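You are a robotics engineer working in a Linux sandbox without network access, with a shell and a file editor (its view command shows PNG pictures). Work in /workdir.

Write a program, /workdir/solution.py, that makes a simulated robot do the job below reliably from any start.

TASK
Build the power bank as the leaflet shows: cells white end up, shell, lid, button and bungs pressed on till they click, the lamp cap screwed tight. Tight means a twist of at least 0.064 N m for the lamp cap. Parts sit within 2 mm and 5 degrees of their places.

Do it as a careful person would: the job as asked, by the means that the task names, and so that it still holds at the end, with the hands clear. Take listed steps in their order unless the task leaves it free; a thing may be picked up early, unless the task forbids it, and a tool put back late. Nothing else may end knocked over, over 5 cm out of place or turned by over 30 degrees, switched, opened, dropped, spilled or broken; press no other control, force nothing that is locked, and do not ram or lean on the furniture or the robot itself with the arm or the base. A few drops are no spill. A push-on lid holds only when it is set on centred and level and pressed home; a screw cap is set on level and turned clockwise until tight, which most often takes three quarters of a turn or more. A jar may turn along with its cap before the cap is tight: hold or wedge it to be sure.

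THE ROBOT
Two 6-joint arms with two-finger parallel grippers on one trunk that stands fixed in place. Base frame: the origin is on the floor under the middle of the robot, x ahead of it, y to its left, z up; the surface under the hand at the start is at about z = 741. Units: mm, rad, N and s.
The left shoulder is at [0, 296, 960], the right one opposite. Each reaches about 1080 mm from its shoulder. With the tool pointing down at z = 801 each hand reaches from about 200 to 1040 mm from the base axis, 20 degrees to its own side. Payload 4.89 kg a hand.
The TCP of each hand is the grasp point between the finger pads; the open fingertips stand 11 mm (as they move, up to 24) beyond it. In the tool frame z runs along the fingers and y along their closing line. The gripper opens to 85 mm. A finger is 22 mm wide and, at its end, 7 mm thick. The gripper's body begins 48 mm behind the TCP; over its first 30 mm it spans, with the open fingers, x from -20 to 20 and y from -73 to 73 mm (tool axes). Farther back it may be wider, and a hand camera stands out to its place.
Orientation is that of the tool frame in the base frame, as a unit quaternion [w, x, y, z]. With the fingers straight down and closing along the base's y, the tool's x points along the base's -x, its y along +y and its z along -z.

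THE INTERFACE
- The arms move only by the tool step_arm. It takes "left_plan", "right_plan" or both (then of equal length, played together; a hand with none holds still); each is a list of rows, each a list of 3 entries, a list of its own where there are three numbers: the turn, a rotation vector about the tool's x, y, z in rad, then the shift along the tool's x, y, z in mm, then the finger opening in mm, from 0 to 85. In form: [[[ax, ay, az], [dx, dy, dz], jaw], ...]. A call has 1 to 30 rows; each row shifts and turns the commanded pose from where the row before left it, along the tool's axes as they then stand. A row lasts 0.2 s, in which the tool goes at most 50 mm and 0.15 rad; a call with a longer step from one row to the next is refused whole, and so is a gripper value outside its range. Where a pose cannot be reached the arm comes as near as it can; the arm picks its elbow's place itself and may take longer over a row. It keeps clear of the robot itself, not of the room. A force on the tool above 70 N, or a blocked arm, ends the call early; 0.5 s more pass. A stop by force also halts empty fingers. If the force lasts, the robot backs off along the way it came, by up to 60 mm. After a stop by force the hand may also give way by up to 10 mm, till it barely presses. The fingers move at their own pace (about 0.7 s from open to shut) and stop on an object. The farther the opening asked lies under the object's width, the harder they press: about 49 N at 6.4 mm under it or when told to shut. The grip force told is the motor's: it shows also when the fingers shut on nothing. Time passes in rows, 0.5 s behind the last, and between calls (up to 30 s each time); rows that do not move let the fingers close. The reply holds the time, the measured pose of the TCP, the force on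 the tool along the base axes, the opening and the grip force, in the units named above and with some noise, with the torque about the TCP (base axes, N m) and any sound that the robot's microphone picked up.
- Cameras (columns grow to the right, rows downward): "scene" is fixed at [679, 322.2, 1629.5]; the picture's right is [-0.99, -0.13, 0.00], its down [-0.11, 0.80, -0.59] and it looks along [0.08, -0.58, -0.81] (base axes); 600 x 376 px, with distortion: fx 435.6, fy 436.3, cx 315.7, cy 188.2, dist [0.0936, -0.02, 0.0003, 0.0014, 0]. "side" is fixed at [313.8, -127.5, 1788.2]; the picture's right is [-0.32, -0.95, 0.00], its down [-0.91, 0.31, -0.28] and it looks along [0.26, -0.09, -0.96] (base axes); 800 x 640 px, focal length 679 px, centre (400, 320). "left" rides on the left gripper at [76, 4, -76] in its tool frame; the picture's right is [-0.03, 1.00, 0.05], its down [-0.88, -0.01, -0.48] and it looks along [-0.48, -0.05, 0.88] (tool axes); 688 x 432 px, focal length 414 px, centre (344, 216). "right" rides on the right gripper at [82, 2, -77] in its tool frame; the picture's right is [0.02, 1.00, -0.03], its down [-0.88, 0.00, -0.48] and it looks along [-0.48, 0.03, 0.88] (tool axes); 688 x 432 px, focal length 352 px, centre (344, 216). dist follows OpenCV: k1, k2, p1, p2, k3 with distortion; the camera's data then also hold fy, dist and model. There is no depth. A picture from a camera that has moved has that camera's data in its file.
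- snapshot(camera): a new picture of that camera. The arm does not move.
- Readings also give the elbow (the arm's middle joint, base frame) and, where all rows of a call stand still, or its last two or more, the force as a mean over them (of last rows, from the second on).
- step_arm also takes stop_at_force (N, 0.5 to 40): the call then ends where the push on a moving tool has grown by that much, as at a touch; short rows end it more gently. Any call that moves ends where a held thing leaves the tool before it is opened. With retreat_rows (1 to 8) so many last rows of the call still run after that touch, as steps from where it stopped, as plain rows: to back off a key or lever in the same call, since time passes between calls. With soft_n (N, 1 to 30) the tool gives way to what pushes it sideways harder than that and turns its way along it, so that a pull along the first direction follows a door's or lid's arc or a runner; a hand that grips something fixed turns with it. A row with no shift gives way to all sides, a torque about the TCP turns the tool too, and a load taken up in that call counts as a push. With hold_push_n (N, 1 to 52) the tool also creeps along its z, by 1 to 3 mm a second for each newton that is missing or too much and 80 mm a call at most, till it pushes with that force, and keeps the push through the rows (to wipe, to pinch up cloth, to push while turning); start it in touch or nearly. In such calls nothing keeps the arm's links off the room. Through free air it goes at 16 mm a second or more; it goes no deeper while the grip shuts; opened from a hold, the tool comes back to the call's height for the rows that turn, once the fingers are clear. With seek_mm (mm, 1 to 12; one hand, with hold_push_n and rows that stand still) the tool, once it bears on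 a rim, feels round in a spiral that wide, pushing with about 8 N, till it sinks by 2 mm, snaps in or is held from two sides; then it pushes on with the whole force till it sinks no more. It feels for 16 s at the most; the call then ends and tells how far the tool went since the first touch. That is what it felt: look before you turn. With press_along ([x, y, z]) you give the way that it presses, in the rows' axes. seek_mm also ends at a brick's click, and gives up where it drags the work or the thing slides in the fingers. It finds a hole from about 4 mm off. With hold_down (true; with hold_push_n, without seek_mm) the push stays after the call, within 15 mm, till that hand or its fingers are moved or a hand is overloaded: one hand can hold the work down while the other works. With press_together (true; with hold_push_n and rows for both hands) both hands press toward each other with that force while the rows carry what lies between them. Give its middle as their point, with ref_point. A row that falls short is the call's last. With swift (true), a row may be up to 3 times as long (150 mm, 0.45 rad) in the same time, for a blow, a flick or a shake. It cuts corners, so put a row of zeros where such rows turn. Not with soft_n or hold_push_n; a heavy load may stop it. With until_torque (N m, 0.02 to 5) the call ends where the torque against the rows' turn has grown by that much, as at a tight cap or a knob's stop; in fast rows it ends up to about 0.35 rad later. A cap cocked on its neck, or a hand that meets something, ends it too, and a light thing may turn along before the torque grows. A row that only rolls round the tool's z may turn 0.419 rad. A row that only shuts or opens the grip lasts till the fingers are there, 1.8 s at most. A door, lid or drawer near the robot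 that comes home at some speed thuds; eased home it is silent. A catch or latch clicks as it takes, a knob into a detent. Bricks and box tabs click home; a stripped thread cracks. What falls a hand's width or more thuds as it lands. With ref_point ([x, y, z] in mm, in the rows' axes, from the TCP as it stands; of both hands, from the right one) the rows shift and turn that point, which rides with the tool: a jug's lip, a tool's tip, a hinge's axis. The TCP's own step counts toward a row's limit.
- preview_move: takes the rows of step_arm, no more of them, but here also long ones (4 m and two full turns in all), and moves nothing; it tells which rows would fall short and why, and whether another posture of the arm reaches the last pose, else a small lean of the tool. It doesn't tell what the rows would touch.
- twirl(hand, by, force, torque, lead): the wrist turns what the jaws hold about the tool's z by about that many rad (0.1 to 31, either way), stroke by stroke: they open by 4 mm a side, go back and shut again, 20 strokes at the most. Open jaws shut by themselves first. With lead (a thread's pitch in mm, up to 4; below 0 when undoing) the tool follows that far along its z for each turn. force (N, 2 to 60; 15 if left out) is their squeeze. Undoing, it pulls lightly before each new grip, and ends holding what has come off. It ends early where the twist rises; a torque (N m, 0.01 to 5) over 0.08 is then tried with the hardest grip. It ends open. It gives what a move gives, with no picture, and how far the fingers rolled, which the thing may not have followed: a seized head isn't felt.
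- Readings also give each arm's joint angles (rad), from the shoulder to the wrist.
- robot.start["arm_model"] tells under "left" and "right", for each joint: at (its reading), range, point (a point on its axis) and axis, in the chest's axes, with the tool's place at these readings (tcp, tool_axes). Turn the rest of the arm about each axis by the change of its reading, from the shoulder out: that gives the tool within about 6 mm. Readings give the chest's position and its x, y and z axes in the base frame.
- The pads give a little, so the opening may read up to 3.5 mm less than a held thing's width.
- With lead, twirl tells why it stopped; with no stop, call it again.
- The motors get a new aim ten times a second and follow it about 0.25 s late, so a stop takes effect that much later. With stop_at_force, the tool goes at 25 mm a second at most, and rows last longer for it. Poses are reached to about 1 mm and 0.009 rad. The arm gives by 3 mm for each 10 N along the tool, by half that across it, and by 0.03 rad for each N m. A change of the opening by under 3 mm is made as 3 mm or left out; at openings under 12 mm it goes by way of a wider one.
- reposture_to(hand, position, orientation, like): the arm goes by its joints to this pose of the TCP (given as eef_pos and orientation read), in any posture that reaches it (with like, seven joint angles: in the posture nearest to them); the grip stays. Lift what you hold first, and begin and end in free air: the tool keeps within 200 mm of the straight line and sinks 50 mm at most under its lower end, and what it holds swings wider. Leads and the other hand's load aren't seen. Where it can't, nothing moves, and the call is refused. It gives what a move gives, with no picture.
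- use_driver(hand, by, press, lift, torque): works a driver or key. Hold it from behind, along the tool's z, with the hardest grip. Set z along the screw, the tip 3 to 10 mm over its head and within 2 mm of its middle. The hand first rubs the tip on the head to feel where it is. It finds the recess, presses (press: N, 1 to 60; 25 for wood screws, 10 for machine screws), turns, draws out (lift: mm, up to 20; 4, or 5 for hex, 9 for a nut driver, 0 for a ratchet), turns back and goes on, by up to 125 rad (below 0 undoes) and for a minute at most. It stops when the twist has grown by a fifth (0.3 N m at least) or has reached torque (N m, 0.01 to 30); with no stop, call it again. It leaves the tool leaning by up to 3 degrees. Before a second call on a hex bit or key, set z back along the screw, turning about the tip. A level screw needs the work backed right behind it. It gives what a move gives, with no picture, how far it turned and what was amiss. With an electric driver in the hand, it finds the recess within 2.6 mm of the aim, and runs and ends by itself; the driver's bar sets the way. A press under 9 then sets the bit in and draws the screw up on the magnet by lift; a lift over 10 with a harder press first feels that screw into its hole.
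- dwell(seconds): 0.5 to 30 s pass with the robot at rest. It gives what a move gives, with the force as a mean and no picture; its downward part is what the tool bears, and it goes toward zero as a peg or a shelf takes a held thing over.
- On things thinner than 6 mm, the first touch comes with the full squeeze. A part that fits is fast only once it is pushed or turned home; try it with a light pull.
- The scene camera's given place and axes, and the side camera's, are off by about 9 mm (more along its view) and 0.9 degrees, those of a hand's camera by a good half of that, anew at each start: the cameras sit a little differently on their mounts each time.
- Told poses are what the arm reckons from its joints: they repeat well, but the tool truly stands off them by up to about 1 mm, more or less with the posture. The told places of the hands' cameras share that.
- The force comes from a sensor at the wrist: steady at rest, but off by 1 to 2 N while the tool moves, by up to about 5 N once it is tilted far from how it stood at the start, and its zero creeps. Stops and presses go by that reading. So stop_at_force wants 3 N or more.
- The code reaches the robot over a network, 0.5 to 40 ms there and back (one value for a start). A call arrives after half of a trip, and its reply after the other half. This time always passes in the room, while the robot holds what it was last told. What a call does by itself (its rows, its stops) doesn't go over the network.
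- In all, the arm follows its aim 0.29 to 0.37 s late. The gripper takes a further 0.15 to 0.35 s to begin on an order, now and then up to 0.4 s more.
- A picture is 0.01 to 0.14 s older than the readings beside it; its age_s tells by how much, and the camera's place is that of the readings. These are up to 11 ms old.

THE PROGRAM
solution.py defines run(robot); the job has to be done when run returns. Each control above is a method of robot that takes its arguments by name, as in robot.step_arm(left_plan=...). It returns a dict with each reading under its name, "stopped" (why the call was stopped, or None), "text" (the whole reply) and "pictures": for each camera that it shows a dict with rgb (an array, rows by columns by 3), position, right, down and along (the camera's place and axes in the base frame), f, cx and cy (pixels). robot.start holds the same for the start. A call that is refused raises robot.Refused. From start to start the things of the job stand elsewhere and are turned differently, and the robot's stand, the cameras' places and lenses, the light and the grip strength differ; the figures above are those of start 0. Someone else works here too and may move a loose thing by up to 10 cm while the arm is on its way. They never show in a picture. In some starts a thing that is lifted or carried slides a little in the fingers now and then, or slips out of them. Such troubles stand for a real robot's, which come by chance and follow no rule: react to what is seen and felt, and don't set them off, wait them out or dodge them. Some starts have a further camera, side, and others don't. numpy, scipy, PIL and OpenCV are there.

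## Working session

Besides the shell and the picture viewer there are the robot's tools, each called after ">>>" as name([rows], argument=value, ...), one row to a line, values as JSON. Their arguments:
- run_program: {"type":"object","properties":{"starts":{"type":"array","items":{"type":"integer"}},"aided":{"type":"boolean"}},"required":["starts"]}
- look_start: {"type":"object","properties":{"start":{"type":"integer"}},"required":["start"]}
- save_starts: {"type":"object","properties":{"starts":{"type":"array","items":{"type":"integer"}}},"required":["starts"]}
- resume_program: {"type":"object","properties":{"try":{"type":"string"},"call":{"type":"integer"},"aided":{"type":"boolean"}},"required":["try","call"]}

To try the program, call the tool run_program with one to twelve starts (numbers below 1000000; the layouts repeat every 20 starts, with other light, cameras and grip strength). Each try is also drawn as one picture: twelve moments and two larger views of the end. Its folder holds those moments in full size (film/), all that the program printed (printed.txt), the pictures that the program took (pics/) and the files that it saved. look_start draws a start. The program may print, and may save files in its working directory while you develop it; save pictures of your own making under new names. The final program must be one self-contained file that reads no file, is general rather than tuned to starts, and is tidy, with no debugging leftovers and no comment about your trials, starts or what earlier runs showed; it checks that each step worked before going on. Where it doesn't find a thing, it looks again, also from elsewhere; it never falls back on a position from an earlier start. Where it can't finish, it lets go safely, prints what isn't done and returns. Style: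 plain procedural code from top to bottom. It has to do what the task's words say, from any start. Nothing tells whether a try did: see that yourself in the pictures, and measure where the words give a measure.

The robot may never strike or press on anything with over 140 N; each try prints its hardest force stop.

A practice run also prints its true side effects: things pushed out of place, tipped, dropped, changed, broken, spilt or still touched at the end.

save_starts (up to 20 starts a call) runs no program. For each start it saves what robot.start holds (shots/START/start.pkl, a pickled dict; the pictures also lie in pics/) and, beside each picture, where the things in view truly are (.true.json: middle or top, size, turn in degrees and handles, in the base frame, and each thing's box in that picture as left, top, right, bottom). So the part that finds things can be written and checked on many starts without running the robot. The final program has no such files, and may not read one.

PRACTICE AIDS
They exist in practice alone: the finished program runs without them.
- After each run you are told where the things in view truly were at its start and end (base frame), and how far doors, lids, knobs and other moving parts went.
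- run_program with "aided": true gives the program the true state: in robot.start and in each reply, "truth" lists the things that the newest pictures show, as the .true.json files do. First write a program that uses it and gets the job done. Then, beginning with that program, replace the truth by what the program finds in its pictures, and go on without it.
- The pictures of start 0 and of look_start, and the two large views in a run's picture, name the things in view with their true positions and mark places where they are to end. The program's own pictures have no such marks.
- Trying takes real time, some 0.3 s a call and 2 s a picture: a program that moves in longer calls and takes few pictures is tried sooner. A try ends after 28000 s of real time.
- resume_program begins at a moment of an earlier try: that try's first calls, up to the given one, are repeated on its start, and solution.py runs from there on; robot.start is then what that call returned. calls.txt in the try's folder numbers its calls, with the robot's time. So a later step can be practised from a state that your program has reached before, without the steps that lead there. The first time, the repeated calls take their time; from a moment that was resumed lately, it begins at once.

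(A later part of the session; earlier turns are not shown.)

```bash
cd /workdir/dev; cat src/j_build.py src/d_move.py
```

```text
# ---------------------------------------------------------------- building

def goal_of(step):
    return fitted("holder")[0]["pose"] @ shift(*np.multiply(step["place"], STATE["scale"]))


def sits_at(kind, pose, goal):
    misses = np.r_[(pose - goal)[:2, 3], (hull_of(kind, pose) - hull_of(kind, goal))[:, 2]]
    return np.abs(misses).max() < 4 and tilt_of(pose) < 0.12


def inspect(hand, kind, goal, least=0.3):
    """The pose in which at least this share of the part's outline is seen at its goal, or None."""
    views = close_looks(hand, backed(STATE[hand]["aim"], 25))
    loops = held_loops(kind)[kind == "cell":]
    if kind in CARDS:
        start = ranked(views, loops, [goal @ spin(0, lean, 0) for lean in np.arange(-0.07, 0.071, 0.005)])[0]
        pose, share, _, _ = fit(views, loops, start, goal, [0.3, 1, 2, 0, 0.03, 0.02])
    else:
        pose, share, _, _ = fit(views, loops, goal, goal, [2, 2, 2, 0, 0, 0.03])
    note("SEEN", kind, share, six(invert(goal) @ pose))
    return pose if share > least and sits_at(kind, pose, goal) else None


def clicks():
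    """How many more parts were heard to snap home than to pop off."""
    return len(STATE["sounds"]) - 2 * STATE["sounds"].count("pop")


def push_on(hand, kind, pose):
    """Pushes on a part's top with the fingertips."""
    hold = holds_of(kind, pose)[0]
    jaw = hold["width"] * STATE["scale"] - 8
    _, tool = access(hand, kind, pose, hold, STATE["things"])
    if tool is not None:
        tool[2, 3] = pose[2, 3] + hold["high"] * STATE["scale"] + tip_depth(jaw)
        travel(hand, backed(tool, 40), jaw)
        settle(hand, backed(tool, 12))
        glide(hand, backed(tool, -5), 1.2, stop_at_force=5)
        press(hand, PUSHES)
        glide(hand, backed(tool, 40), 9)


def reseat_case(hand, wanted):
    """Presses the lid down again if something popped, and fewer clicks than wanted have made up for it."""
    for lid in fitted("lid"):
        if "pop" in STATE["sounds"] and clicks() < wanted:
            push_on(hand, "lid", lid["pose"])


def click_home(hand, kind, goal):
    """Presses the load on and lets go. If it has not clicked by then, the fingertips push on its top."""
    if clicks() < 1:
        press(hand, PUSHES[:-2])
    note("in", height_over(hand, goal))
    let_go(hand)
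    for _ in range(2):
        reseat_case(hand, 1)
        if clicks() < 1:
            push_on(hand, kind, goal)
    reseat_case(hand, 1)
    if clicks() < 1:
        pose = inspect(hand, kind, goal)
        if pose is None or (pose - goal)[2, 3] > 1:
            lose(kind, goal, "did not click")
        print(f"the {kind} is seen to be down in its place, though no click was heard")


def twirl(hand, angle):
    """Turns the cap. Tells whether the wrist felt it go tight."""
    command(hand, "twirl", hand=hand, by=angle, force=25, torque=TWIST, lead=float(PITCH * np.sign(angle)))
    resync(hand)
    note("twirl", STATE["reply"]["fingers rolled"], STATE["reply"]["stopped"], STATE["sounds"])
    return "torque asked" in str(STATE["reply"]["stopped"])


def screw_home(hand, goal):
    """Turns the cap from its place on the neck till it is tight and is seen to be down on the lid."""
    load, STATE[hand]["load"] = STATE[hand]["load"], None
    pose, home = goal, goal @ shift(0, 0, -THREAD * STATE["scale"])
    tight = False
    for _ in range(4):
        tool = shift(0, 0, (pose - goal)[2, 3]) @ goal @ load["hold"]["grip"]
        if length((told(hand) - tool)[:3, 3]) > 3:
            set_jaw(hand, jaw_for(load["hold"]))
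            settle(hand, backed(tool, 20))
            glide(hand, tool, 4, stop_at_force=6)
        if tight:
            twirl(hand, -5.0)       # it went tight too soon, so it is turned back to find the thread
        tight = twirl(hand, 30.0)
        glide(hand, backed(STATE[hand]["aim"], 45), 9, jaw_for(load["hold"]))
        reseat_case(hand, 0)
        pose = inspect(hand, "cap", shift(0, 0, 1) @ home)
        if pose is None:
            lose("cap", goal, "does not sit on its neck")
        if tight and (pose - home)[2, 3] < 1.4:
            return
    raise Stuck("the cap does not get tight")


def choose(kind, goal):
    """The loose part that is best to take, and the way to take it straight to the goal, if there is one."""
    if not loose(kind):
        search(kind)
    if not loose(kind):
        raise Stuck(f"no loose {kind} is to be seen")
    likely = sorted(loose(kind), key=lambda thing: -thing["share"])[:PARTS[kind]["count"] - len(fitted(kind))]
    options = [(plan(thing, [(goal, 0)]), thing) for thing in likely]
    way, thing = min(options, key=lambda option: (not sits_at(kind, option[1]["pose"], goal), option[1]["askew"],
                                                  option[0]["cost"] if option[0] else np.inf))
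    return thing, way


def make_way(thing):
    """Moves a loose part that keeps the hands from this one. Tells whether there was such a part."""
    middle = np.array([[*middle_of(thing["kind"], thing["pose"]), 70]])
    near = [other for kind in PARTS if kind not in CARDS for other in loose(kind)
            if other is not thing and things_gap(middle, [other]) < 0]
    return any(fetch(other) for other in sorted(near, key=lambda other: things_gap(middle, [other])))


def steps_left():
    done = [thing.get("step") for thing in STATE["things"]]
    return [step for step in STEPS if step not in done]


def check_plate(hand):
    """The shell's click can toss the plate off its pins, and then it has to be fitted again."""
    for plate in fitted("plate"):
        if inspect(hand, "plate", plate["pose"], 0.6) is None:
            forget(plate)
            lose("plate", plate["pose"], "seems to have left its pins")


def fit_next():
    """One go at the next step. Tells whether the part is now in place, not just brought nearer."""
    step = steps_left()[0]
    kind, goal = step["kind"], goal_of(step)
    thing, way = choose(kind, goal)
    if sits_at(kind, thing["pose"], goal) and not step["finish"]:
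        thing.update(fitted=True, step=step)
        return True
    awkward = way is None or kind not in CARDS and (thing["askew"] or way["cost"] > 7 and not thing["fetched"])
    if awkward and fetch(thing):
        return False
    if way is None and make_way(thing):
        return False
    if way is None:
        forget(thing)
        lose(kind, thing["pose"], "lies where no hand gets at it")
    hand, goal = way["hand"], STATE[way["hand"]]["reckoning"] @ way["goal"]
    pick_up(thing, way)
    if not lower(hand, goal, step):
        raise Trouble(f"the {kind} does not go in")
    if step["finish"] == "screw":
        screw_home(hand, goal)
    elif step["finish"] == "click":
        click_home(hand, kind, goal)
        inspect(hand, kind, goal)  #DEV
    else:
        let_go(hand)
        if inspect(hand, kind, goal) is None:
            lose(kind, goal, "is not seen in its place")
    STATE["things"].append({"kind": kind, "pose": way["goal"], "fitted": True, "step": step})
    if kind == "shell":
        check_plate(hand)
    return True


def make_room():
    """Moves a part that the growing power bank would hem in. Tells whether there is none left."""
    case = [{"kind": step["kind"], "pose": goal_of(step)} for step in STEPS if step["finish"]]
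    for thing in [thing for kind in SMALL + ("spacer", "plate", "lid") for thing in loose(kind)]:
        if things_gap(np.array([[*thing["pose"][:3, 3], 70]]), case) < 0:
            way = plan(thing, [(thing["pose"], 0)], True, among=STATE["things"] + case)
            if (way is None or way["cost"] > 12) and not thing["fetched"] and fetch(thing):
                return False
    return True


def clear_hand(hand):
    """Puts back what the hand still holds, and draws it up."""
    arm = STATE[hand]
    if arm["load"]:
        glide(hand, raised(arm["aim"], arm["jaw"], load_balls(hand)), 5)
        set_down(hand, arm["load"]["origin"])
    if raised(arm["aim"], arm["jaw"])[2, 3] > arm["aim"][2, 3] + 1:
        glide(hand, raised(arm["aim"], arm["jaw"]), 15)


def persist(action):
    """Has go after go at something, tidying up in between. Tells whether it got done."""
    for hand in OTHER:
        STATE[hand]["shy"] = 0
    for attempt in range(GOES):
        try:
            for hand in OTHER if attempt else []:
                clear_hand(hand)
            mark()
            for kind in list(STATE["astray"]):
                search(kind)
            if action():
                return True
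        except SETBACKS as trouble:
            print(trouble)
            note("TROUBLE", repr(trouble), STATE["reply"]["stopped"], STATE["reply"].get("heard"))
    return False


def retire(hand):
    """Leaves the hand empty and out of the way. A load that cannot be put back is set down where it is."""
    for attempt in range(2):
        try:
            if attempt and STATE[hand]["load"]:
                glide(hand, shift(0, 0, STATE["table"] - told(hand)[2, 3]) @ STATE[hand]["aim"], 3, stop_at_force=4)
                let_go(hand)
            clear_hand(hand)
            return park(hand)
        except (*SETBACKS, Stuck) as trouble:
            print(trouble)


def run(robot):
    STATE.clear()
    STATE.update(robot=robot, reply=robot.start, table=741.0, scale=1.0, things=[], astray={}, stands=[], snags=[],
                 sounds=[], knocks=0, surveys=0)
    for hand in OTHER:
        STATE[hand] = read_arm(robot.start, hand)
        note_parked(hand)
    try:
        for hand in OTHER:
            park(hand)
        find_holder()
        find_parts()
        enlist_left()
        persist(make_room)
        while steps_left():
            if not persist(fit_next):
                raise Stuck(f"the {steps_left()[0]['kind']} could not be fitted")
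    except (*SETBACKS, Stuck) as trouble:
        print(trouble)
    for hand in OTHER:
        retire(hand)
    undone = [step["kind"] for step in steps_left()]
    print("not fitted: " + ", ".join(undone) if undone else "the power bank is built")
# ---------------------------------------------------------------- moving

def told(hand):
    return told_pose(STATE["reply"], hand)


def told_load(hand):
    return told(hand) @ STATE[hand]["load"]["grip"]


def opening(hand):
    return STATE["reply"][hand + "_opening"]


def grips(hand, hold):
    """Whether the fingers press on something of about this hold's width."""
    width = hold["width"] * STATE["scale"]
    return opening(hand) > max(width - 10, width / 2) and STATE["reply"][hand + "_grasp_force"] > 3.5


def listen(reply):
    STATE["sounds"] += re.findall("snap|click|pop", str(reply.get("heard")))
    return reply


def resync(hand):
    """Takes the pose that the arm was stopped at as the one it is told to keep."""
    arm, pose = STATE[hand], told(hand)
    if length(rotation_vector(invert(pose) @ arm["aim"])) < 0.012:
        pose[:3, :3] = arm["aim"][:3, :3]
    arm.update(aim=pose, sent=pose, trim=np.eye(4))


def command(side, control, **arguments):
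    try:
        STATE["reply"] = listen(getattr(STATE["robot"], control)(**arguments))
    except STATE["robot"].Refused as refusal:
        resync(side)
        raise Trouble(f"the {side} arm refused a move: {refusal}") from None


def lose(kind, pose, why):
    """Gives up this go, and notes that the part has to be looked for, starting from this pose."""
    STATE["astray"][kind] = pose
    raise Trouble(f"the {kind} {why}")


def follow(hand, poses, jaw=None, **options):
    """Plays the poses as rows. Tells whether a stop ended them."""
    arm = STATE[hand]
    if jaw is not None:
        arm["jaw"] = float(np.clip(jaw, 0, 85))
    for first in range(0, len(poses), 30):
        rows = []
        for pose in poses[first:first + 30]:
            move = invert(arm["sent"]) @ pose @ arm["trim"]
            rows.append([rotation_vector(move).tolist(), move[:3, 3].tolist(), arm["jaw"]])
            arm.update(aim=pose, sent=pose @ arm["trim"])
        command(hand, "step_arm", **{hand + "_plan": rows}, **options)
        stopped = bool(STATE["reply"]["stopped"])
        if stopped or "hold_push_n" in options:
            resync(hand)
        if arm["load"] and not grips(hand, arm["load"]["hold"]):
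            load, arm["load"] = arm["load"], None
            lose(load["kind"], told(hand) @ load["grip"], "slipped out of the fingers")
        if stopped:
            return True
    return False


def line(hand, start, end, stride=45.0):
    """Poses on the straight way between two, turning so that the wrist stays within its range."""
    rolls = roll_of(hand, start), roll_of(hand, end)
    count = max(1, int(np.ceil(length(end[:3, 3] - start[:3, 3]) / stride)))
    while count < 200:
        poses = []
        for t in np.arange(1, count) / count:
            between = (1 - t) * start + t * end
            poses.append(rolled_pose(hand, between[:3, 3], unit(between[:3, 2]), (1 - t) * rolls[0] + t * rolls[1]))
        poses.append(end)
        steepest = max(length(rotation_vector(invert(a) @ b)) for a, b in zip([start] + poses, poses))
        if steepest < 0.14:
            return poses
        count = int(count * steepest / 0.135) + 1
    raise Trouble(f"the {hand} wrist cannot turn that way")


def glide(hand, goal, stride=45.0, jaw=None, **options):
    return follow(hand, line(hand, STATE[hand]["aim"], goal, stride), jaw, **options)


def settle(hand, goal):
    """Goes gently to a pose and makes up for what the arm misses it by, also in the moves that follow.
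    Tells whether it touched something."""
    arm = STATE[hand]
    point = arm["load"]["grip"][:3, 3] if arm["load"] else np.zeros(3)
    stopped = glide(hand, goal, 5, stop_at_force=8)
    for _ in range(7):
        miss = apply(goal, point) - apply(told(hand), point)
        if stopped or length(miss[:2]) < 0.33 and abs(miss[2]) < 0.8:
            break
        arm["trim"] = invert(goal) @ shift(*0.7 * miss) @ goal @ arm["trim"]
        stopped = follow(hand, [goal])
    return stopped


def set_jaw(hand, jaw):
    follow(hand, [STATE[hand]["aim"]], jaw)


def load_balls(hand):
    load = STATE[hand]["load"]
    return None if load is None else moved_balls(load["grip"], load["balls"])


def raised(pose, jaw, load=None):
    """The pose lifted till the empty hand passes over everything, or a load over what stands near."""
    balls = moved_balls(pose, hand_balls(jaw) if load is None else np.vstack([hand_balls(jaw), load]))
    floor = np.full(len(balls), STATE["table"] + (TRANSIT if load is None else CARRY))
    for thing in [] if load is None else STATE["things"]:
        hull, middle = hull_of(thing["kind"], thing["pose"]), middle_of(thing["kind"], thing["pose"])
        apart = length(balls[:, :2] - middle[:2]) - balls[:, 3] - length((hull - middle)[:, :2]).max()
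        floor = np.maximum(floor, hull[:, 2].max() + 30 - 1.5 * np.maximum(apart - 25, 0))
    return shift(0, 0, max(0, (floor + balls[:, 3] - balls[:, 2]).max())) @ pose


def route(hand, goal, jaw):
    """A way up, across and down that keeps clear of the room: straight, by a detour or back the way the hand came."""
    start, trail, load = STATE[hand]["aim"], STATE[hand]["trail"], load_balls(hand)
    first, last = raised(start, jaw, load), raised(goal, jaw, load)
    stride, sag = (45, 0) if load is None else (25, 200)
    ends = [(pose[:3, 2], roll_of(hand, pose)) for pose in (first, last)]
    level = np.array([0, 0, -1.0]), (ends[0][1] + ends[1][1]) / 2
    hubs = [[]]
    if "bench" in STATE:
        for way in (90, 180):
            forward = shift(*-way * STATE["bench"][:3, 1])
            hubs += [[forward @ first], [forward @ last], [forward @ first, forward @ last]]
        for point in apply(STATE["bench"], DETOURS):
            for turns in ([level], [ends[0], level, ends[1]]):
                hubs.append([rolled_pose(hand, point, *turn) for turn in turns])
    least = min(2.0, room_gap(hand, first, jaw, load), room_gap(hand, last, jaw, load)) - 2
    for hub in hubs + [trail[:count] for count in range(1, len(trail) + 1)]:
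        stops = [first] + hub + [last]
        across = [pose for a, b in zip(stops, stops[1:]) for pose in line(hand, a, b, stride)]
        across = [raised(shift(0, 0, -sag) @ pose, jaw, load) for pose in across]
        if all(room_gap(hand, pose, jaw, load) >= least for pose in across):
            STATE[hand]["trail"] = (stops[-2::-1] + trail)[:20]
            stops = [start, first, first] + across + [last, goal, goal]
            return [pose for a, b in zip(stops, stops[1:]) for pose in line(hand, a, b, stride + 1)]
    STATE[hand]["shy"] += 6
    raise Trouble(f"no free way for the {hand} hand")


def travel(hand, goal, jaw=None):
    """Takes the hand over the things to a pose in free air."""
    STATE[hand]["trim"] = np.eye(4)
    for _ in range(2):
        if follow(hand, route(hand, goal, STATE[hand]["jaw"] if jaw is None else jaw), jaw):
            STATE["knocks"] += 1
            raise (Trouble if STATE["knocks"] < 2 else Stuck)(f"the {hand} arm met something on its way")
        miss = invert(goal) @ told(hand)
        if length(miss[:3, 3]) < 3 and length(rotation_vector(miss)) < 0.025:
            return
        resync(hand)
    raise Trouble(f"the {hand} hand did not get to its place")


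def park(hand):
    side = 1 if hand == "left" else -1
    point = np.array([370, 450 if hand == "left" else -170, 1230.0])
    if length(STATE[hand]["aim"][:3, 3] - point) > 20:
        travel(hand, rolled_pose(hand, point, np.array([0, 0, -1.0]), side * -0.2), 85)
    note_parked(hand)


def take_turn(hand):
    """Gets the other arm out of this one's way."""
    park(OTHER[hand])
```

```bash
cd /workdir/dev; cat src/g_find.py
```

```text
# ---------------------------------------------------------------- finding the parts

def hull_of(kind, pose=STANDING):
    return apply(pose, PARTS[kind]["hull"] * STATE["scale"])


def middle_of(kind, pose):
    corners = hull_of(kind)
    return apply(pose, (corners.min(0) + corners.max(0)) / 2)


def resting(kind, rest, point, yaw, lift=0.0):
    """The pose of a part that lies in this way with its middle over a point of the table."""
    solids = np.array(PARTS[kind]["solids"]) * STATE["scale"]
    foot = (solids[:, :3] @ rest[2, :3] - solids[:, 3:6] @ np.abs(rest[2, :3])).min()
    x, y, _ = middle_of(kind, rest)
    return upright([*point[:2], STATE["table"] + lift - foot], yaw) @ shift(-x, -y, 0) @ rest


def coat_of(kind):
    return [body * STATE["scale"] for body in PARTS[kind].get("coat", [PARTS[kind]["hull"]])]


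def held_loops(kind):
    return PARTS[kind].get("held", PARTS[kind]["loops"])


def end_for_end(kind, pose):
    return pose @ shift(*2 * coat_of(kind)[0].mean(0)) @ DOWN


def padded(thing, margin):
    corners = hull_of(thing["kind"])
    return apply(thing["pose"], corners + margin * np.sign(np.round(corners - corners.mean(0), 3)))


def loose(kind):
    return [thing for thing in STATE["things"] if thing["kind"] == kind and not thing["fitted"]]


def fitted(kind):
    return [thing for thing in STATE["things"] if thing["kind"] == kind and thing["fitted"]]


def missing():
    return [kind for kind, part in PARTS.items() if len(loose(kind) + fitted(kind)) < part["count"]]


def forget(thing):
    STATE["things"] = [other for other in STATE["things"] if other is not thing]


def things_gap(balls, things):
    """The least distance from the balls to these things."""
    least = 99.0
    for thing in things:
        local = apply(invert(thing["pose"]), balls[:, :3])
        if (length(local) - balls[:, 3]).min() < 125 + least:
            solids = np.array(PARTS[thing["kind"]]["solids"])[:, None] * STATE["scale"]
            outside = np.abs(local - solids[..., :3]) - solids[..., 3:6]
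            beside = outside[..., :2] + solids[..., 6:]
            beside = length(np.maximum(beside, 0)) + np.minimum(beside.max(-1), 0) - solids[..., 6]
            both = np.stack([beside, outside[..., 2]], -1)
            least = min(least, (length(np.maximum(both, 0)) + np.minimum(both.max(-1), 0) - balls[:, 3]).min())
    return least


def blob_guesses(kind, view):
    """Poses whose silhouettes cover a patch of the part's colour."""
    part = PARTS[kind]
    mask = cv2.morphologyEx(painted(view, part["colour"]).astype(np.uint8), cv2.MORPH_OPEN, np.ones((2, 2)))
    for contour in cv2.findContours(mask, cv2.RETR_EXTERNAL, cv2.CHAIN_APPROX_SIMPLE)[0]:
        blob = cv2.convexHull(contour).astype(np.float32) - 0.5
        area, (centre, _, _) = cv2.contourArea(blob), cv2.minAreaRect(blob)
        for rest in part["sought"] if area > 25 else []:
            start = on_level(view, centre, middle_of(kind, resting(kind, rest, (0, 0), 0))[2])

            def misfit(x):
                outline = silhouette(view, hull_of(kind, resting(kind, rest, start[:2] + x[:2], x[2] / 30)))
                common = cv2.intersectConvexConvex(blob, outline)[0]
                return 1 - common / (area + cv2.contourArea(outline) - common)

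            first = min((np.array([0, 0, 30 * yaw]) for yaw in np.arange(0, np.pi, 0.2)), key=misfit)
            if misfit(first) < 0.62:
                best = minimize(misfit, first, method="Nelder-Mead",
                                options={"initial_simplex": first + 3 * np.eye(4, 3), "xatol": .3, "fatol": .01})
                if best.fun < 0.45:
                    yield resting(kind, rest, start[:2] + best.x[:2], best.x[2] / 30)


def shade(view, pose, marks):
    """How bright these points of a part show against the table; hidden ones count as in between."""
    points, grey = apply(pose, marks * STATE["scale"]), channel(view, "grey")
    return np.where(shows(view, points), sample(grey, project(view, points)) / np.median(grey[::8, ::8]), 0.7).mean()


def guesses(kind, view):
    """The poses at which a picture seems to show such a part."""
    table, scale = STATE["table"], STATE["scale"]
    if "sought" in PARTS[kind]:
        yield from blob_guesses(kind, view)
    if kind == "cell":
        for point in spots(view, table + 2 + 64 * scale, 7 * scale, 1):
            pose = resting(kind, STANDING, point, 0, 2)
            if painted(view, "purple")[paint(view, hull_of(kind, pose)) > 0].mean() > 0.1:
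                yield pose
    if kind == "board":
        for stand in STATE["stands"][-3:]:
            for middle in (-42, 0, 42):
                yield ranked([view], PORTS, [
                    resting(kind, STANDING, apply(stand, [(middle + x) * scale, y, 0]), yaw_of(stand) + yaw, 4)
                    for x in range(-10, 11) for y in range(-6, 7) for yaw in (-0.1, 0, 0.1)])[0]
    if kind == "lid":
        for point in spots(view, table + 17 * scale, 8.4 * scale, 1)[:30]:
            poses = [upright([*point[:2], table], yaw) @ shift(-NECK_X * scale, 0, 0)
                     for yaw in np.arange(0, 2 * np.pi, 0.03)]
            if shade(view, poses[0], circle(19, 11.5, NECK_X)) < 0.6:
                yield min(poses, key=lambda pose: shade(view, pose, box(80, 48, 11.5, 11.5, 24)))
    if kind == "cap":
        for point in spots(view, table + 11 * scale, 13.5 * scale, 1)[:40]:
            yield resting(kind, STANDING, point, 0)
    if kind == "spacer":
        holes = spots(view, table + 5 + 10 * scale, 5.4 * scale, -1)
        for pose, _, _ in grids(holes, (0.93 * scale, 1.07 * scale))[:12:4]:
            yield resting(kind, STANDING, pose[:3, 3], yaw_of(pose), 5)


def overturned(kind, view):
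    """The poses at which a picture seems to show the hollow of the cap or the pockets of the spacer."""
    scale = STATE["scale"]
    points = spots(view, STATE["table"] + 15.5 * scale, 10 * scale, -1)
    if kind == "cap":
        return [resting(kind, DOWN, point, 0) for point in points[:30]]
    return [resting(kind, DOWN, pose[:3, 3], yaw_of(pose))
            for pose, _, _ in grids(points, (0.9 * scale, 1.1 * scale))[:12:4]]


def upside_down(views, shell):
    """Whether the shell's large letters, which belong above the small ones, show below them."""
    rows = np.array([[[x, 27.5, side * z] for x in range(-44, 45)] for side in (1, -1) for z in (6, 8, 10, 12, 19)])
    middle, evidence = shell @ shift(*middle_of("shell", STANDING)), 0.0
    for view in views:
        source = apply(invert(middle), eye(view)[:3, 3])
        points = apply(middle, rows * [1, np.sign(source[1]), 1] * STATE["scale"])
        seen = shows(view, points).all(0)
        if abs(source[1]) > 30 + 0.35 * length(source) and seen.mean() > 0.5:
            shades = sample(view["rgb"], project(view, points))[:, seen, 0].mean(1).reshape(2, 5)
            above, below = shades[:, :4].mean(1) - shades[:, 4]
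            evidence += below - above
    return evidence > 5


def refined(kind, views, pose, reaches=(6, 3, 2), askew=False):
    """A part's pose fitted to the pictures, and the share of its outline that they bear out."""
    axes = upright(middle_of(kind, pose), yaw_of(pose))
    if askew:
        return fit(views, held_loops(kind), pose, axes, [4, 4, 1.5, 0.04, 0.04, 0.1], reaches)[:2]
    standing = tilt_of(pose) < 0.5
    lean = 0.04 if standing and kind in CARDS else 0
    lift = 4.0 if kind in ("spacer", "plate") else 2.0 if standing and kind == "cell" else 0.3
    turn = 0 if standing and PARTS[kind]["turns"] is ALL_ROUND else 0.15
    pose, share, _, _ = fit(views, PARTS[kind]["loops"], pose, axes, [6, 6, lift, 0, lean, turn], reaches)
    if lean:
        top = shift(*2 * middle_of(kind, STANDING))
        pose = upright((pose @ top)[:3, 3], yaw_of(pose)) @ invert(top)
    if kind == "shell" and upside_down(views, pose):
        pose = end_for_end(kind, pose)
    return pose, share


def detect(kind, views, finder=guesses):
    """All that looks like this part, as (pose, share), the likeliest first."""
    found = []
    for view in views:
        for pose in finder(kind, view):
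            middle = middle_of(kind, pose)
            if on_bench(view, middle) and not any(length(middle - middle_of(kind, other)) < 9 and share > 0.75
                                                  for other, share in found):
                pose, share = refined(kind, [view], pose)
                if share > 0.5:
                    witnesses = [one for one in views if one is view or shows(one, hull_of(kind, pose)).mean() > 0.6]
                    found.append(refined(kind, witnesses, pose, (5, 3, 2)))
    best = []
    for pose, share in sorted(found, key=lambda item: -item[1]):
        if share > 0.4 and all(length(middle_of(kind, pose) - middle_of(kind, other)) > 15 for other, _ in best):
            best.append((pose, share))
    return best


def on_bench(view, point):
    """Whether a point lies over the free table and not on or behind a leaflet, whose drawings look like parts."""
    for leaflet, low, high in (STATE["leaflet"], STATE["next leaflet"]):
        source, end = apply(invert(leaflet), [eye(view)[:3, 3], point])
        crossing = source + (end - source) * source[2] / (source[2] - end[2])
        if end[2] < (10 if end[1] > 25 else 0) < source[2] and ((low < crossing) & (crossing < high))[:2].all():
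            return False
    x, y, _ = apply(invert(STATE["bench"]), point)
    return NEXT_X - 180 < x < WALL_X and FRONT_Y < y < WALL_Y


def foreign(pose):
    """Whether this place lies among the things of the next job."""
    return (invert(STATE["bench"]) @ pose)[0, 3] < NEXT_X


def find_leaflet(views):
    """Narrows the room kept for the leaflet to where its edges show. Tells whether they did."""
    def edges(size):
        return [trace(rectangle(420, 297, 0, 0, 148.5) * size / STATE["scale"], "grey")]

    pose = ranked(views, edges(1), [STATE["bench"] @ upright([0, y, 0], yaw) @ spin(1.08, 0, 0)
                                    for y in range(160, 240) for yaw in np.arange(-0.04, 0.041, 0.01)])[0]
    grown = ranked(views, edges(1), [pose @ shift(x, 0, 0) @ np.diag([size, size, 1, 1]) for x in range(-150, 151, 3)
                                     for size in np.arange(0.88, 1.125, 0.01)])[0]
    size, pose[:3, 3] = length(grown[:3, 0]), grown[:3, 3]
    pose, share, _, _ = fit(views, edges(size), pose, upright(pose[:3, 3], yaw_of(pose)), [5, 5, 0, 0.02, 0, 0.02])
    if share > 0.5:
        STATE["leaflet"] = pose, (-212 * size, -3, -150), (212 * size, 300 * size, 1)
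    return share > 0.5


def add_loose(kind, pose, share=1.0, **more):
    STATE["things"].append({"kind": kind, "pose": pose, "share": share,
                            "fitted": False, "askew": False, "fetched": False, **more})


def unclaimed(kind, pose):
    """Whether no known thing stands where this part seems to be."""
    middle = np.array([[*middle_of(kind, pose)[:2], STATE["table"] + z, 0] for z in (3, 8, 12, 30)])
    return things_gap(middle, STATE["things"]) > 1.5


def take_stock(views):
    """Lists the missing parts that the pictures show, but for those that may have fallen."""
    for kind in missing():
        for pose, share in [] if kind in STATE["astray"] else detect(kind, views):
            wanted = PARTS[kind]["count"] - len(fitted(kind)) - len(loose(kind))
            if unclaimed(kind, pose) and not foreign(pose) and (wanted > 0 or wanted > -2 and share > 0.7):
                add_loose(kind, pose, share)
                if kind in CARDS:
                    STATE["stands"].append(pose)


def survey():
    """Looks the whole table over, from other places each time. Returns the pictures."""
    take_turn("right")
    bench, (turn, nudge) = STATE["bench"], ((0, 0), (0.5, 40), (-0.5, -40), (1.2, 0))[STATE["surveys"] % 4]
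    STATE["surveys"] += 1
    views = [look_at("right", apply(bench, [x + nudge, y + nudge / 2, 0]), yaw_of(bench) + np.pi / 2 + turn, 0.25, 440)
             for x, y in ((-310, -170), (-310, 150), (-30, 150), (250, 150), (250, -170), (-30, -170))]
    return [view for view in views if view]


def find_parts():
    """Finds the leaflet and lists the loose parts."""
    found = False
    for _ in range(2):
        if missing() or not found:
            views = survey()
            found = found or find_leaflet(views)
            take_stock(views)
            note("missing", missing(), found, STATE["scale"], STATE["table"])


# ---------------------------------------------------------------- finding a part that has fallen or been moved

def stray_paint(kind, view):
    """The picture as 1 where the part's colour shows on no known thing like it, 0 where it may be hidden, else -1."""
    evidence = -np.float32(view["free"])
    for thing in STATE["things"]:
        paint(view, padded(thing, 0), evidence, -0.2)
    mask = cv2.morphologyEx(np.uint8(painted(view, PARTS[kind]["colour"])), cv2.MORPH_CLOSE, np.ones((3, 3)))
    cv2.drawContours(evidence, cv2.findContours(mask, cv2.RETR_EXTERNAL, cv2.CHAIN_APPROX_SIMPLE)[0], -1, 1, -1)
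    for other in WARM if kind in WARM else (kind,):
        for thing in loose(other) + (fitted(other) if other in SMALL or kind not in SMALL else []):
            paint(view, padded(thing, 2), evidence, 0)
    return {**view, "rgb": evidence}


def stray_points(marked):
    """For each patch of colour, the point on its line of sight that the other pictures bear out best."""
    heights, points = np.arange(2, 125, 2), []
    blurred = [cv2.blur(view["rgb"], (7, 7)) for view in marked]
    for view in marked:
        _, _, stats, centres = cv2.connectedComponentsWithStats(np.uint8(view["rgb"] > 0))
        for centre in centres[1:][stats[1:, cv2.CC_STAT_AREA] > 25]:
            ray = np.array([on_level(view, centre, STATE["table"] + z) for z in heights])
            votes = sum(sample(image, project(other, ray)) for other, image in zip(marked, blurred)) - heights / 120
            point = ray[votes > votes.max() - 0.15].mean(0)
            if votes.max() > 0.3 and on_bench(view, point):
                points.append((votes.max(), point))
    points.sort(key=lambda item: -item[0])
    return [point for i, (_, point) in enumerate(points) if all(length(point - other) > 9 for _, other in points[:i])]


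def off_table(kind, pose):
    """How far the part would sink into the table or, up to 3 mm, float over it."""
    return abs(min(apply(pose, np.vstack(coat_of(kind)))[:, 2].min() - STATE["table"], 3))


def silhouette_fits(kind, marked, point, rounds):
    """Poses near a point in which the part covers its colour in the pictures, as (pose, merit), best first."""
    coat = coat_of(kind)
    centre = coat[0].mean(0)
    radius, patches = length(np.vstack(coat) - centre).max(), []
    for view in marked:
        zoom = 28 / radius * length(eye(view)[:3, 3] - point) / view["f"]
        offset = 40 - zoom * project(view, point)
        patches.append({**view, "f": zoom * view["f"], "centre": zoom * view["centre"] + offset,
                        "rgb": cv2.warpAffine(view["rgb"], np.column_stack([zoom * np.eye(2), offset]), (80, 80))})
    evidence = np.array([patch["rgb"] for patch in patches])
    coloured, bare = np.maximum(evidence, 0).ravel(), np.maximum(-evidence, 0).ravel()

    def placed(turn, x):
        return shift(*point + radius * x[:3]) @ spin(*x[3:]) @ turn @ shift(*-centre)

    def overlap(pose):
        cover = np.zeros_like(evidence)
        for patch, mask in zip(patches, cover):
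            for body in coat:
                paint(patch, apply(pose, body), mask)
        return cover.ravel() @ coloured / (1 + coloured.sum() + cover.ravel() @ bare) - 0.01 * off_table(kind, pose)

    groups = [[spin(0, 0, yaw) @ rest @ flip for yaw in ALL_ROUND]
              for rest in (STANDING, ON_END, ON_SIDE)
              for flip in (STANDING, DOWN if rest is ON_END else spin(np.pi, 0, 0))]
    groups += [[spin(*turn) for turn in Rotation.random(100, random_state=seed).as_rotvec()] for seed in range(3)]
    poses = []
    for group in groups:
        x = np.zeros(6)
        turn = max(group, key=lambda turn: overlap(placed(turn, x)))
        for stride in (0.2, -0.08)[:rounds]:
            x = minimize(lambda x: -overlap(placed(turn, x)), x, method="Nelder-Mead",
                         options={"initial_simplex": x + stride * np.eye(7, 6), "maxfev": 160}).x
        poses.append(placed(turn, x))
    return sorted([(pose, overlap(pose)) for pose in poses], key=lambda item: -item[1])


def end_contrast(kind, views, pose):
    """How clearly the marks of the part's end show where this pose has them; below 0 if they should and do not."""
    name, high, low, facing = PARTS[kind]["ends"]
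    points, contrasts = apply(pose, np.array([high, low]) * STATE["scale"]), []
    for view in views:
        slant = facing * unit(eye(view)[:3, 3] - points[1].mean(0)) @ pose[:3, 2] if facing else 1
        if slant > 0.3 and shows(view, points).all():
            (high, low), grey = (sample(channel(view, one), project(view, points)).mean(1) for one in (name, "grey"))
            contrasts.append((high - low) / grey.sum() - 0.13)
    return max(contrasts, default=0.0)


def right_way_round(kind, views, pose):
    """Of the poses with this silhouette, the one that the marks show, or else the handiest, fitted to the edges."""
    ways = np.linspace(-0.2, 0.2, 27) * max(20, np.ptp(hull_of(kind)[:, 2]))
    poses = [ranked(views, held_loops(kind), [end @ upright([0, 0, way], yaw) for way in ways])[0]
             for yaw in (BOTH_WAYS if kind == "lid" else (0,)) for end in (pose, end_for_end(kind, pose))]
    poses, shares = zip(*[refined(kind, views, pose, (5, 3, 2), askew=True) for pose in poses])
    pose = poses[kind == "shell" and bool(upside_down(views, poses[0]))]
    if "ends" in PARTS[kind]:
        note("ends", *[end_contrast(kind, views, pose) for pose in poses], "shares", *shares)
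        pose = poses[np.argmax([end_contrast(kind, views, pose) + share / 2 + 0.03 * pose[2, 2]
                                for pose, share in zip(poses, shares)])]
    if kind == "divider":
        pose = max(poses, key=lambda pose: pose[:3, 2] @ (unit(STATE["right"]["base"] - pose[:3, 3]) + [0, 0, 3]))
    if PARTS[kind]["turns"] is ALL_ROUND:
        pose = pose @ spin(0, 0, np.arctan2(pose[2, 1], pose[2, 0]))
    return pose


def sightings(kind, views, near=None):
    """Where the pictures show such a part that is not on the list, however it lies, as (pose, merit), best first.

    Near a given point, each is worked out with care.
    """
    found = []
    if "colour" in PARTS[kind]:
        marked = [stray_paint(kind, view) for view in views]
        points = [point for point in stray_points(marked) if near is None or length((point - near)[:2]) < 50]
        found = [silhouette_fits(kind, marked, point, 0)[0] for point in points[:25]]
        if found and near is not None:
            found = silhouette_fits(kind, marked, points[np.argmax([merit for _, merit in found])], 2)
    else:
        loops = PARTS[kind]["loops"]
        rays = [[shift(*way * unit((eye(view) - pose)[:3, 3])) @ pose for way in range(-8, 40)]
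                for view in views for finder in (guesses, overturned) for pose, _ in detect(kind, [view], finder)[:3]]
        starts = [pose for pose in (ranked(views, loops, ray)[0] for ray in rays) if unclaimed(kind, pose)]
        if kind in STATE["astray"]:
            falls = [shift(0, 0, -fall) @ STATE["astray"][kind] for fall in range(-15, 130)]
            starts.append(ranked(views, loops, falls)[0])
        for pose in starts:
            if near is None or length((pose[:3, 3] - near)[:2]) < 50:
                witnesses = [view for view in views if shows(view, hull_of(kind, pose)).mean() > 0.5]
                found.append(fit(witnesses, loops, pose, pose, [4, 4, 4, 0.1, 0.1, 0.1])[:2])
    return sorted(found, key=lambda item: -item[1])


def look_round(point, turns, tilt, distance, low=False):
    take_turn("right")
    views = [look_at("right", point, heading_to("right", point) + turn, tilt, distance, low=low) for turn in turns]
    return [view for view in views if view]


def examine(kind, pose, merit):
    """How well close pictures all round a sighted part bear it out, from 0 to 2, and its pose in them."""
    point, found = middle_of(kind, pose), []
    views = look_round(point, (2.3, 0.8, -0.8, -2.3), -0.3, 190 + length(np.ptp(hull_of(kind), axis=0)), low=True)
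    if kind in CARDS and tilt_of(pose) < 0.01 and refined(kind, views, pose)[1] > 0.7:
        return 2.0, refined(kind, views, pose)[0]       # it stands in a slot, which hides its foot
    for pose, merit in sightings(kind, views, point)[:9 if kind in SMALL else 1] + [(pose, merit / 2)]:
        pose = right_way_round(kind, views, pose)
        share = refined(kind, views, pose, (2,), askew=True)[1]
        note("examined", kind, merit, share, six(invert(STATE["bench"]) @ pose)[:3], np.degrees(tilt_of(pose)))
        found.append((merit + share - (0.6 if kind in SMALL else 0.3) * foreign(pose), pose))
    return max(found, key=lambda item: item[0] - 0.1 * off_table(kind, item[1]) * (kind in SMALL))


def search(kind):
    """Looks for a part round the place where it was last, then all over the table, and lists it if it is found."""
    last, seen, best, found = STATE["astray"].get(kind), [], 1.0, None
    sure = 1.5 if kind in SMALL else 1.3
    for attempt in range(3):
        if attempt or last is None:
            views = survey()
        else:
            views = look_round(np.r_[middle_of(kind, last)[:2], STATE["table"] + 20], (1.1, 0, -1.1), 0.2, 360)
        take_stock(views)
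        if last is None and loose(kind):
            return
        standing = [(pose, share) for pose, share in detect(kind, views) if unclaimed(kind, pose)]
        leads = sightings(kind, views)[:4] + standing[:3]
        for pose, merit in sorted(leads, key=lambda item: foreign(item[0]) - item[1]):
            middle = middle_of(kind, pose)
            note("sighting", kind, merit, apply(invert(STATE["bench"]), middle))
            if best < sure and merit > 0.3 and all(length(middle - other) > 20 for other in seen):
                seen.append(middle)
                best, found = max((best, found), examine(kind, pose, merit), key=lambda item: item[0])
        if best >= sure:
            break
    STATE["astray"].pop(kind, None)
    if found is None:
        take_stock(views)
    else:
        adopt(kind, found)


def squared(kind, pose):
    """The pose as lying square on a face, and on the table, if it nearly does."""
    middle, axis = shift(*middle_of(kind, pose)), pose[:3, np.abs(pose[2, :3]).argmax()]
    square = middle @ spin(*np.cross(axis, [0, 0, np.sign(axis[2])])) @ invert(middle) @ pose
    if length(hull_of(kind, pose) - hull_of(kind, square)).max() > (4 if kind in CARDS else 2.5):
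        return pose
    lift = (square - resting(kind, spin(*rotation_vector(square)), (0, 0), 0))[2, 3]
    return shift(0, 0, -lift if lift < 2 else 0) @ square


def adopt(kind, pose):
    """Lists a part as it was found."""
    pose = squared(kind, pose)
    askew = tilt_of(pose) > 0.02
    add_loose(kind, pose if askew else upright(pose[:3, 3], yaw_of(pose)), askew=askew)
```

```bash
cd /workdir/dev; cat g7.py g3.py g4.py w.py off.py rep.sh; ls ../runs | tail -20
```

```text
# plate seen inside the shell
exec(open('/workdir/dev/w.py').read())
out=[]
for d in sorted(glob.glob('/workdir/runs/04[479]_*')+glob.glob('/workdir/runs/053_*')):
    for l in open(d+'/notes.txt'):
        if 'SEEN shell' in l:
            N=nums(d); i=N.index(int(l.split()[0])); vs=[V(d,n) for n in N[i-1:i+1]]
            close_looks=lambda *a: vs; note=lambda *a: out.append([a[2],*a[3][:3]])
            inspect('right','plate',fitted('plate')[0]['pose'])
print(np.percentile(out,[0,5,20,50,95,100],axis=0))
exec(open('/workdir/dev/w.py').read())
S(53,200,373); d=rundir(50,200)
t=loose('divider')[0]; forget(t); STATE['astray']['divider']=t['pose']; print('was',six(t['pose']))
wide=[P(d,n) for n in (350,352,354)]; close=[P(d,n) for n in (357,359,361,363)]
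look_round=lambda p,turns,*a,**k: wide if len(turns)==3 else close
search('divider'); t=loose('divider')[0]; print(t['askew'],t['pose'])
w=plan(t,[(goal_of(STEPS[8]),0)]); print(w)
others=[o for o in STATE['things'] if o is not t]
for o in holds_of('divider',t['pose'],t['askew'])[:3]: print(access('right','divider',t['pose'],o,others)[0],access('right','divider',goal_of(STEPS[8]),o,others)[0])
sheet([crop(v,held_loops('divider'),t['pose'],70) for v in close],4)
exec(open('/workdir/dev/g3.py').read().split('w=plan')[0])
parked()
others=[o for o in STATE['things'] if o is not t]
for o in holds_of('divider',t['pose'],t['askew']):
    c=[access(h,'divider',t['pose'],o,others)[0] for h in OTHER]
    if min(c)<np.inf:
        put=[min(access(h,'divider',resting('divider',ON_END,apply(STATE['bench'],[-80,-200,0]),y,lift),o,others)[0] for y in ALL_ROUND[::2]) for h in ['right'] for lift in (0,5,10,20)]
        print(o['width'],o['tilt'],o['aside'],np.round(c,1),np.round(put,1))
exec(open('/workdir/dev/off.py').read())
def S(r,s,n=None):
    d=rundir(r,s); f=sorted(glob.glob(d+'/s????.pkl'))[-1] if n is None else f'{d}/s{n:04d}.pkl'
    use(pickle.load(open(f,'rb'))); STATE.setdefault('knocks',0); return int(f[-8:-4])
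def B(p): return apply(invert(STATE['bench']),p).round()
def parked():
    for h in OTHER:
        STATE[h]['aim']=rolled_pose(h,np.array([370,450 if h=='left' else -170,1230.]),np.array([0,0,-1.]),0); note_parked(h)
def surveys(old=True):
    for s in range(20,40) if old else []:
        vs=views(s,'survey'); use(vs[-1][2]); STATE['scale']=vs[0][2]['scale']; yield s,[v[1] for v in vs]
    for d in sorted(glob.glob('/workdir/runs/02[68]_*')):
        vs=[]
        for n in nums(d):
            v=V(d,n)
            if 'survey' in v['tag']: vs.append(v)
            if len(vs)==6: break
        yield int(d.split('start')[1]),vs
import glob, pickle, sys, os, time
exec(''.join(open(f).read() for f in sorted(glob.glob('/workdir/dev/src/*.py'))))
np.set_printoptions(precision=2, suppress=True, linewidth=160)
def load(path):
    d = pickle.load(open(path, 'rb'))
    STATE.clear(); STATE.update(d['state'])
    return d['view']
def bgr(view): return np.ascontiguousarray(view['rgb'][..., ::-1])
def sheet(ims, cols, out='/workdir/dev/v.png', sc=1):
    ims = [cv2.resize(i, None, fx=sc, fy=sc, interpolation=cv2.INTER_CUBIC if sc > 1 else cv2.INTER_AREA) for i in ims]
    H = max(i.shape[0] for i in ims); W = max(i.shape[1] for i in ims)
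    ims = [cv2.copyMakeBorder(i, 0, H - i.shape[0], 0, W - i.shape[1], 0) for i in ims]
    while len(ims) % cols: ims.append(ims[0] * 0)
    cv2.imwrite(out, np.vstack([np.hstack(ims[j:j + cols]) for j in range(0, len(ims), cols)]))
TRUTH = pickle.load(open('/workdir/dev/truth.pkl', 'rb'))
def folder(s): return glob.glob(f'/workdir/runs/0[01][901]_start{s}')[-1]
def views(s, tag=None):
    out = []
    for f in sorted(glob.glob(folder(s) + '/v*.pkl')):
        d = pickle.load(open(f, 'rb'))
        t = d['state'].get('tag') or 'calib'
        if tag is None or t == tag:
            out.append((t, d['view'], d['state']))
    return out
def use(state): STATE.clear(); STATE.update(state)
def views(s, tag=None):
    out = []; white = {}
    for f in sorted(glob.glob(folder(s) + '/v*.pkl')):
        d = pickle.load(open(f, 'rb'))
        t = d['state'].get('tag') or 'calib'
        h = d['view']['hand']
        if h not in white or tag is None or t == tag or (not isinstance(tag, str) and t in tag):
            use(d['state'])
            if h in white: STATE[h]['white'] = white[h]
            v = prepared(d['view']); white[h] = STATE[h]['white']
            if tag is None or t == tag or (not isinstance(tag, str) and t in tag):
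                out.append((t, v, d['state']))
    return out
def bgr(view): return np.ascontiguousarray(np.clip(view['rgb'][..., ::-1], 0, 255).astype(np.uint8))
NAMES = {'purple cell': 'cell', 'fibre divider': 'divider', 'charging board': 'board', 'cell spacer': 'spacer', 'contact plate': 'plate', 'case shell': 'shell', 'case lid': 'lid', 'lamp cap': 'cap', 'button cap': 'button'}
def tpose(t):
    c = t['centre']; return upright([c[0], c[1], t['foot_top_z'][0]], np.radians(t['yaw']))
def draw(im, view, loops, pose, col=(0, 0, 255), k=1, o=(0, 0)):
    for pts, n, l in outline_samples(view, eye(view), pose, STATE['scale'], loops):
        for p in (project(view, apply(pose, pts * STATE['scale'])) - o + .5) * k - .5:
            cv2.circle(im, (int(p[0] * 8), int(p[1] * 8)), 8, col, -1, cv2.LINE_AA, 3)
def crop(view, loops, pose, r, n=340):
    c = apply(pose, np.vstack([l['points'] for l in loops]).mean(0) * STATE['scale']); x, y = project(view, c); k = n / 2 / r
    M = np.array([[k, 0, -(x - r - .5) * k - .5], [0, k, -(y - r - .5) * k - .5]])
    im = cv2.warpAffine(bgr(view), M, (n, n), flags=cv2.INTER_CUBIC); draw(im, view, loops, pose, k=k, o=(x - r, y - r)); return im
def rundir(r, s='*'): return glob.glob(f'/workdir/runs/{r:03d}_start{s}')[0]
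def V(d, n):
    d = pickle.load(open(f'{d}/v{n:04d}.pkl', 'rb')); use(d['state']); v = d['view']
    v['rgb'] = cv2.imdecode(v.pop('png'), 1); v = prepared(v); v['tag'] = d['tag']; v['truth'] = d['truth']; v['n'] = n
    return v
def nums(d): return [int(f[-8:-4]) for f in sorted(glob.glob(d + '/v????.pkl'))]
def six(pose): return np.r_[pose[:3, 3], np.degrees(rotation_vector(pose))].round(1)
def note(*a): print(" ", *[round(float(x), 2) if isinstance(x, (float, np.floating)) else x for x in a])
def label(im, t): cv2.putText(im, str(t), (4, 14), 0, .5, (0, 255, 255)); return im
def noted(n,v): return v
def mark(*a): pass
def patch_state():
    if "bench" in STATE: STATE.setdefault("next leaflet", (STATE["bench"] @ EASEL, (-1100, 0, -150), (-490, 330, 0)))
    for k, v in dict(knocks=0, snags=[], astray={}, surveys=1).items(): STATE.setdefault(k, v)
    STATE["right"].setdefault("reckoning", np.eye(4))
    if STATE["left"].get("calibrated"): STATE["left"].setdefault("reckoning", np.eye(4))
    for h in OTHER: STATE[h].setdefault("shy", 0); STATE[h].setdefault("trail", [])
    for t in STATE.get("things",[]): t.setdefault("askew", False); t.setdefault("fetched", False)
    for h in OTHER:
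        if STATE[h].get("load"): STATE[h]["load"].setdefault("taken", STATE[h]["load"]["grip"])
    _f = [t for t in STATE.get("things", []) if t.get("fitted") and t["kind"] != "holder"]
    if not any("step" in t for t in _f):
        for t, st in zip(sorted(_f, key=lambda t: [s["kind"] for s in STEPS].index(t["kind"])), STEPS): t["step"] = st
def use(state): STATE.clear(); STATE.update(state); patch_state()
def P(d, n, jaw=85.0, hand='right'):
    import json
    j = json.load(open(f'{d}/pics/{n:03d}_{hand}.json')); rgb = cv2.imread(f'{d}/pics/{n:03d}_{hand}.png')[..., ::-1]
    return prepared({"hand": hand, "rgb": rgb, "told": camera_pose(j), "f": j["f"], "centre": np.array([j["cx"] - .5, j["cy"] - .5]), "jaw": jaw, "n": n})
#!/bin/bash
# rep.sh RUN : troubles per start
for d in /workdir/runs/$(printf %03d $1)_*; do echo "== ${d##*start} $(tail -1 $d/printed.txt)"; grep -E "TROUBLE|SLID|examined|pop|missing \['|^[0-9]+ left" $d/notes.txt | cut -c1-${2:-110}; done
049_start193
049_start197
050_start200
050_start201
050_start202
050_start203
050_start204
050_start205
050_start206
050_start207
050_start208
050_start209
050_start210
050_start211
051_start209
052_start209
053_start200
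053_start208
053_start209
054_start208
```

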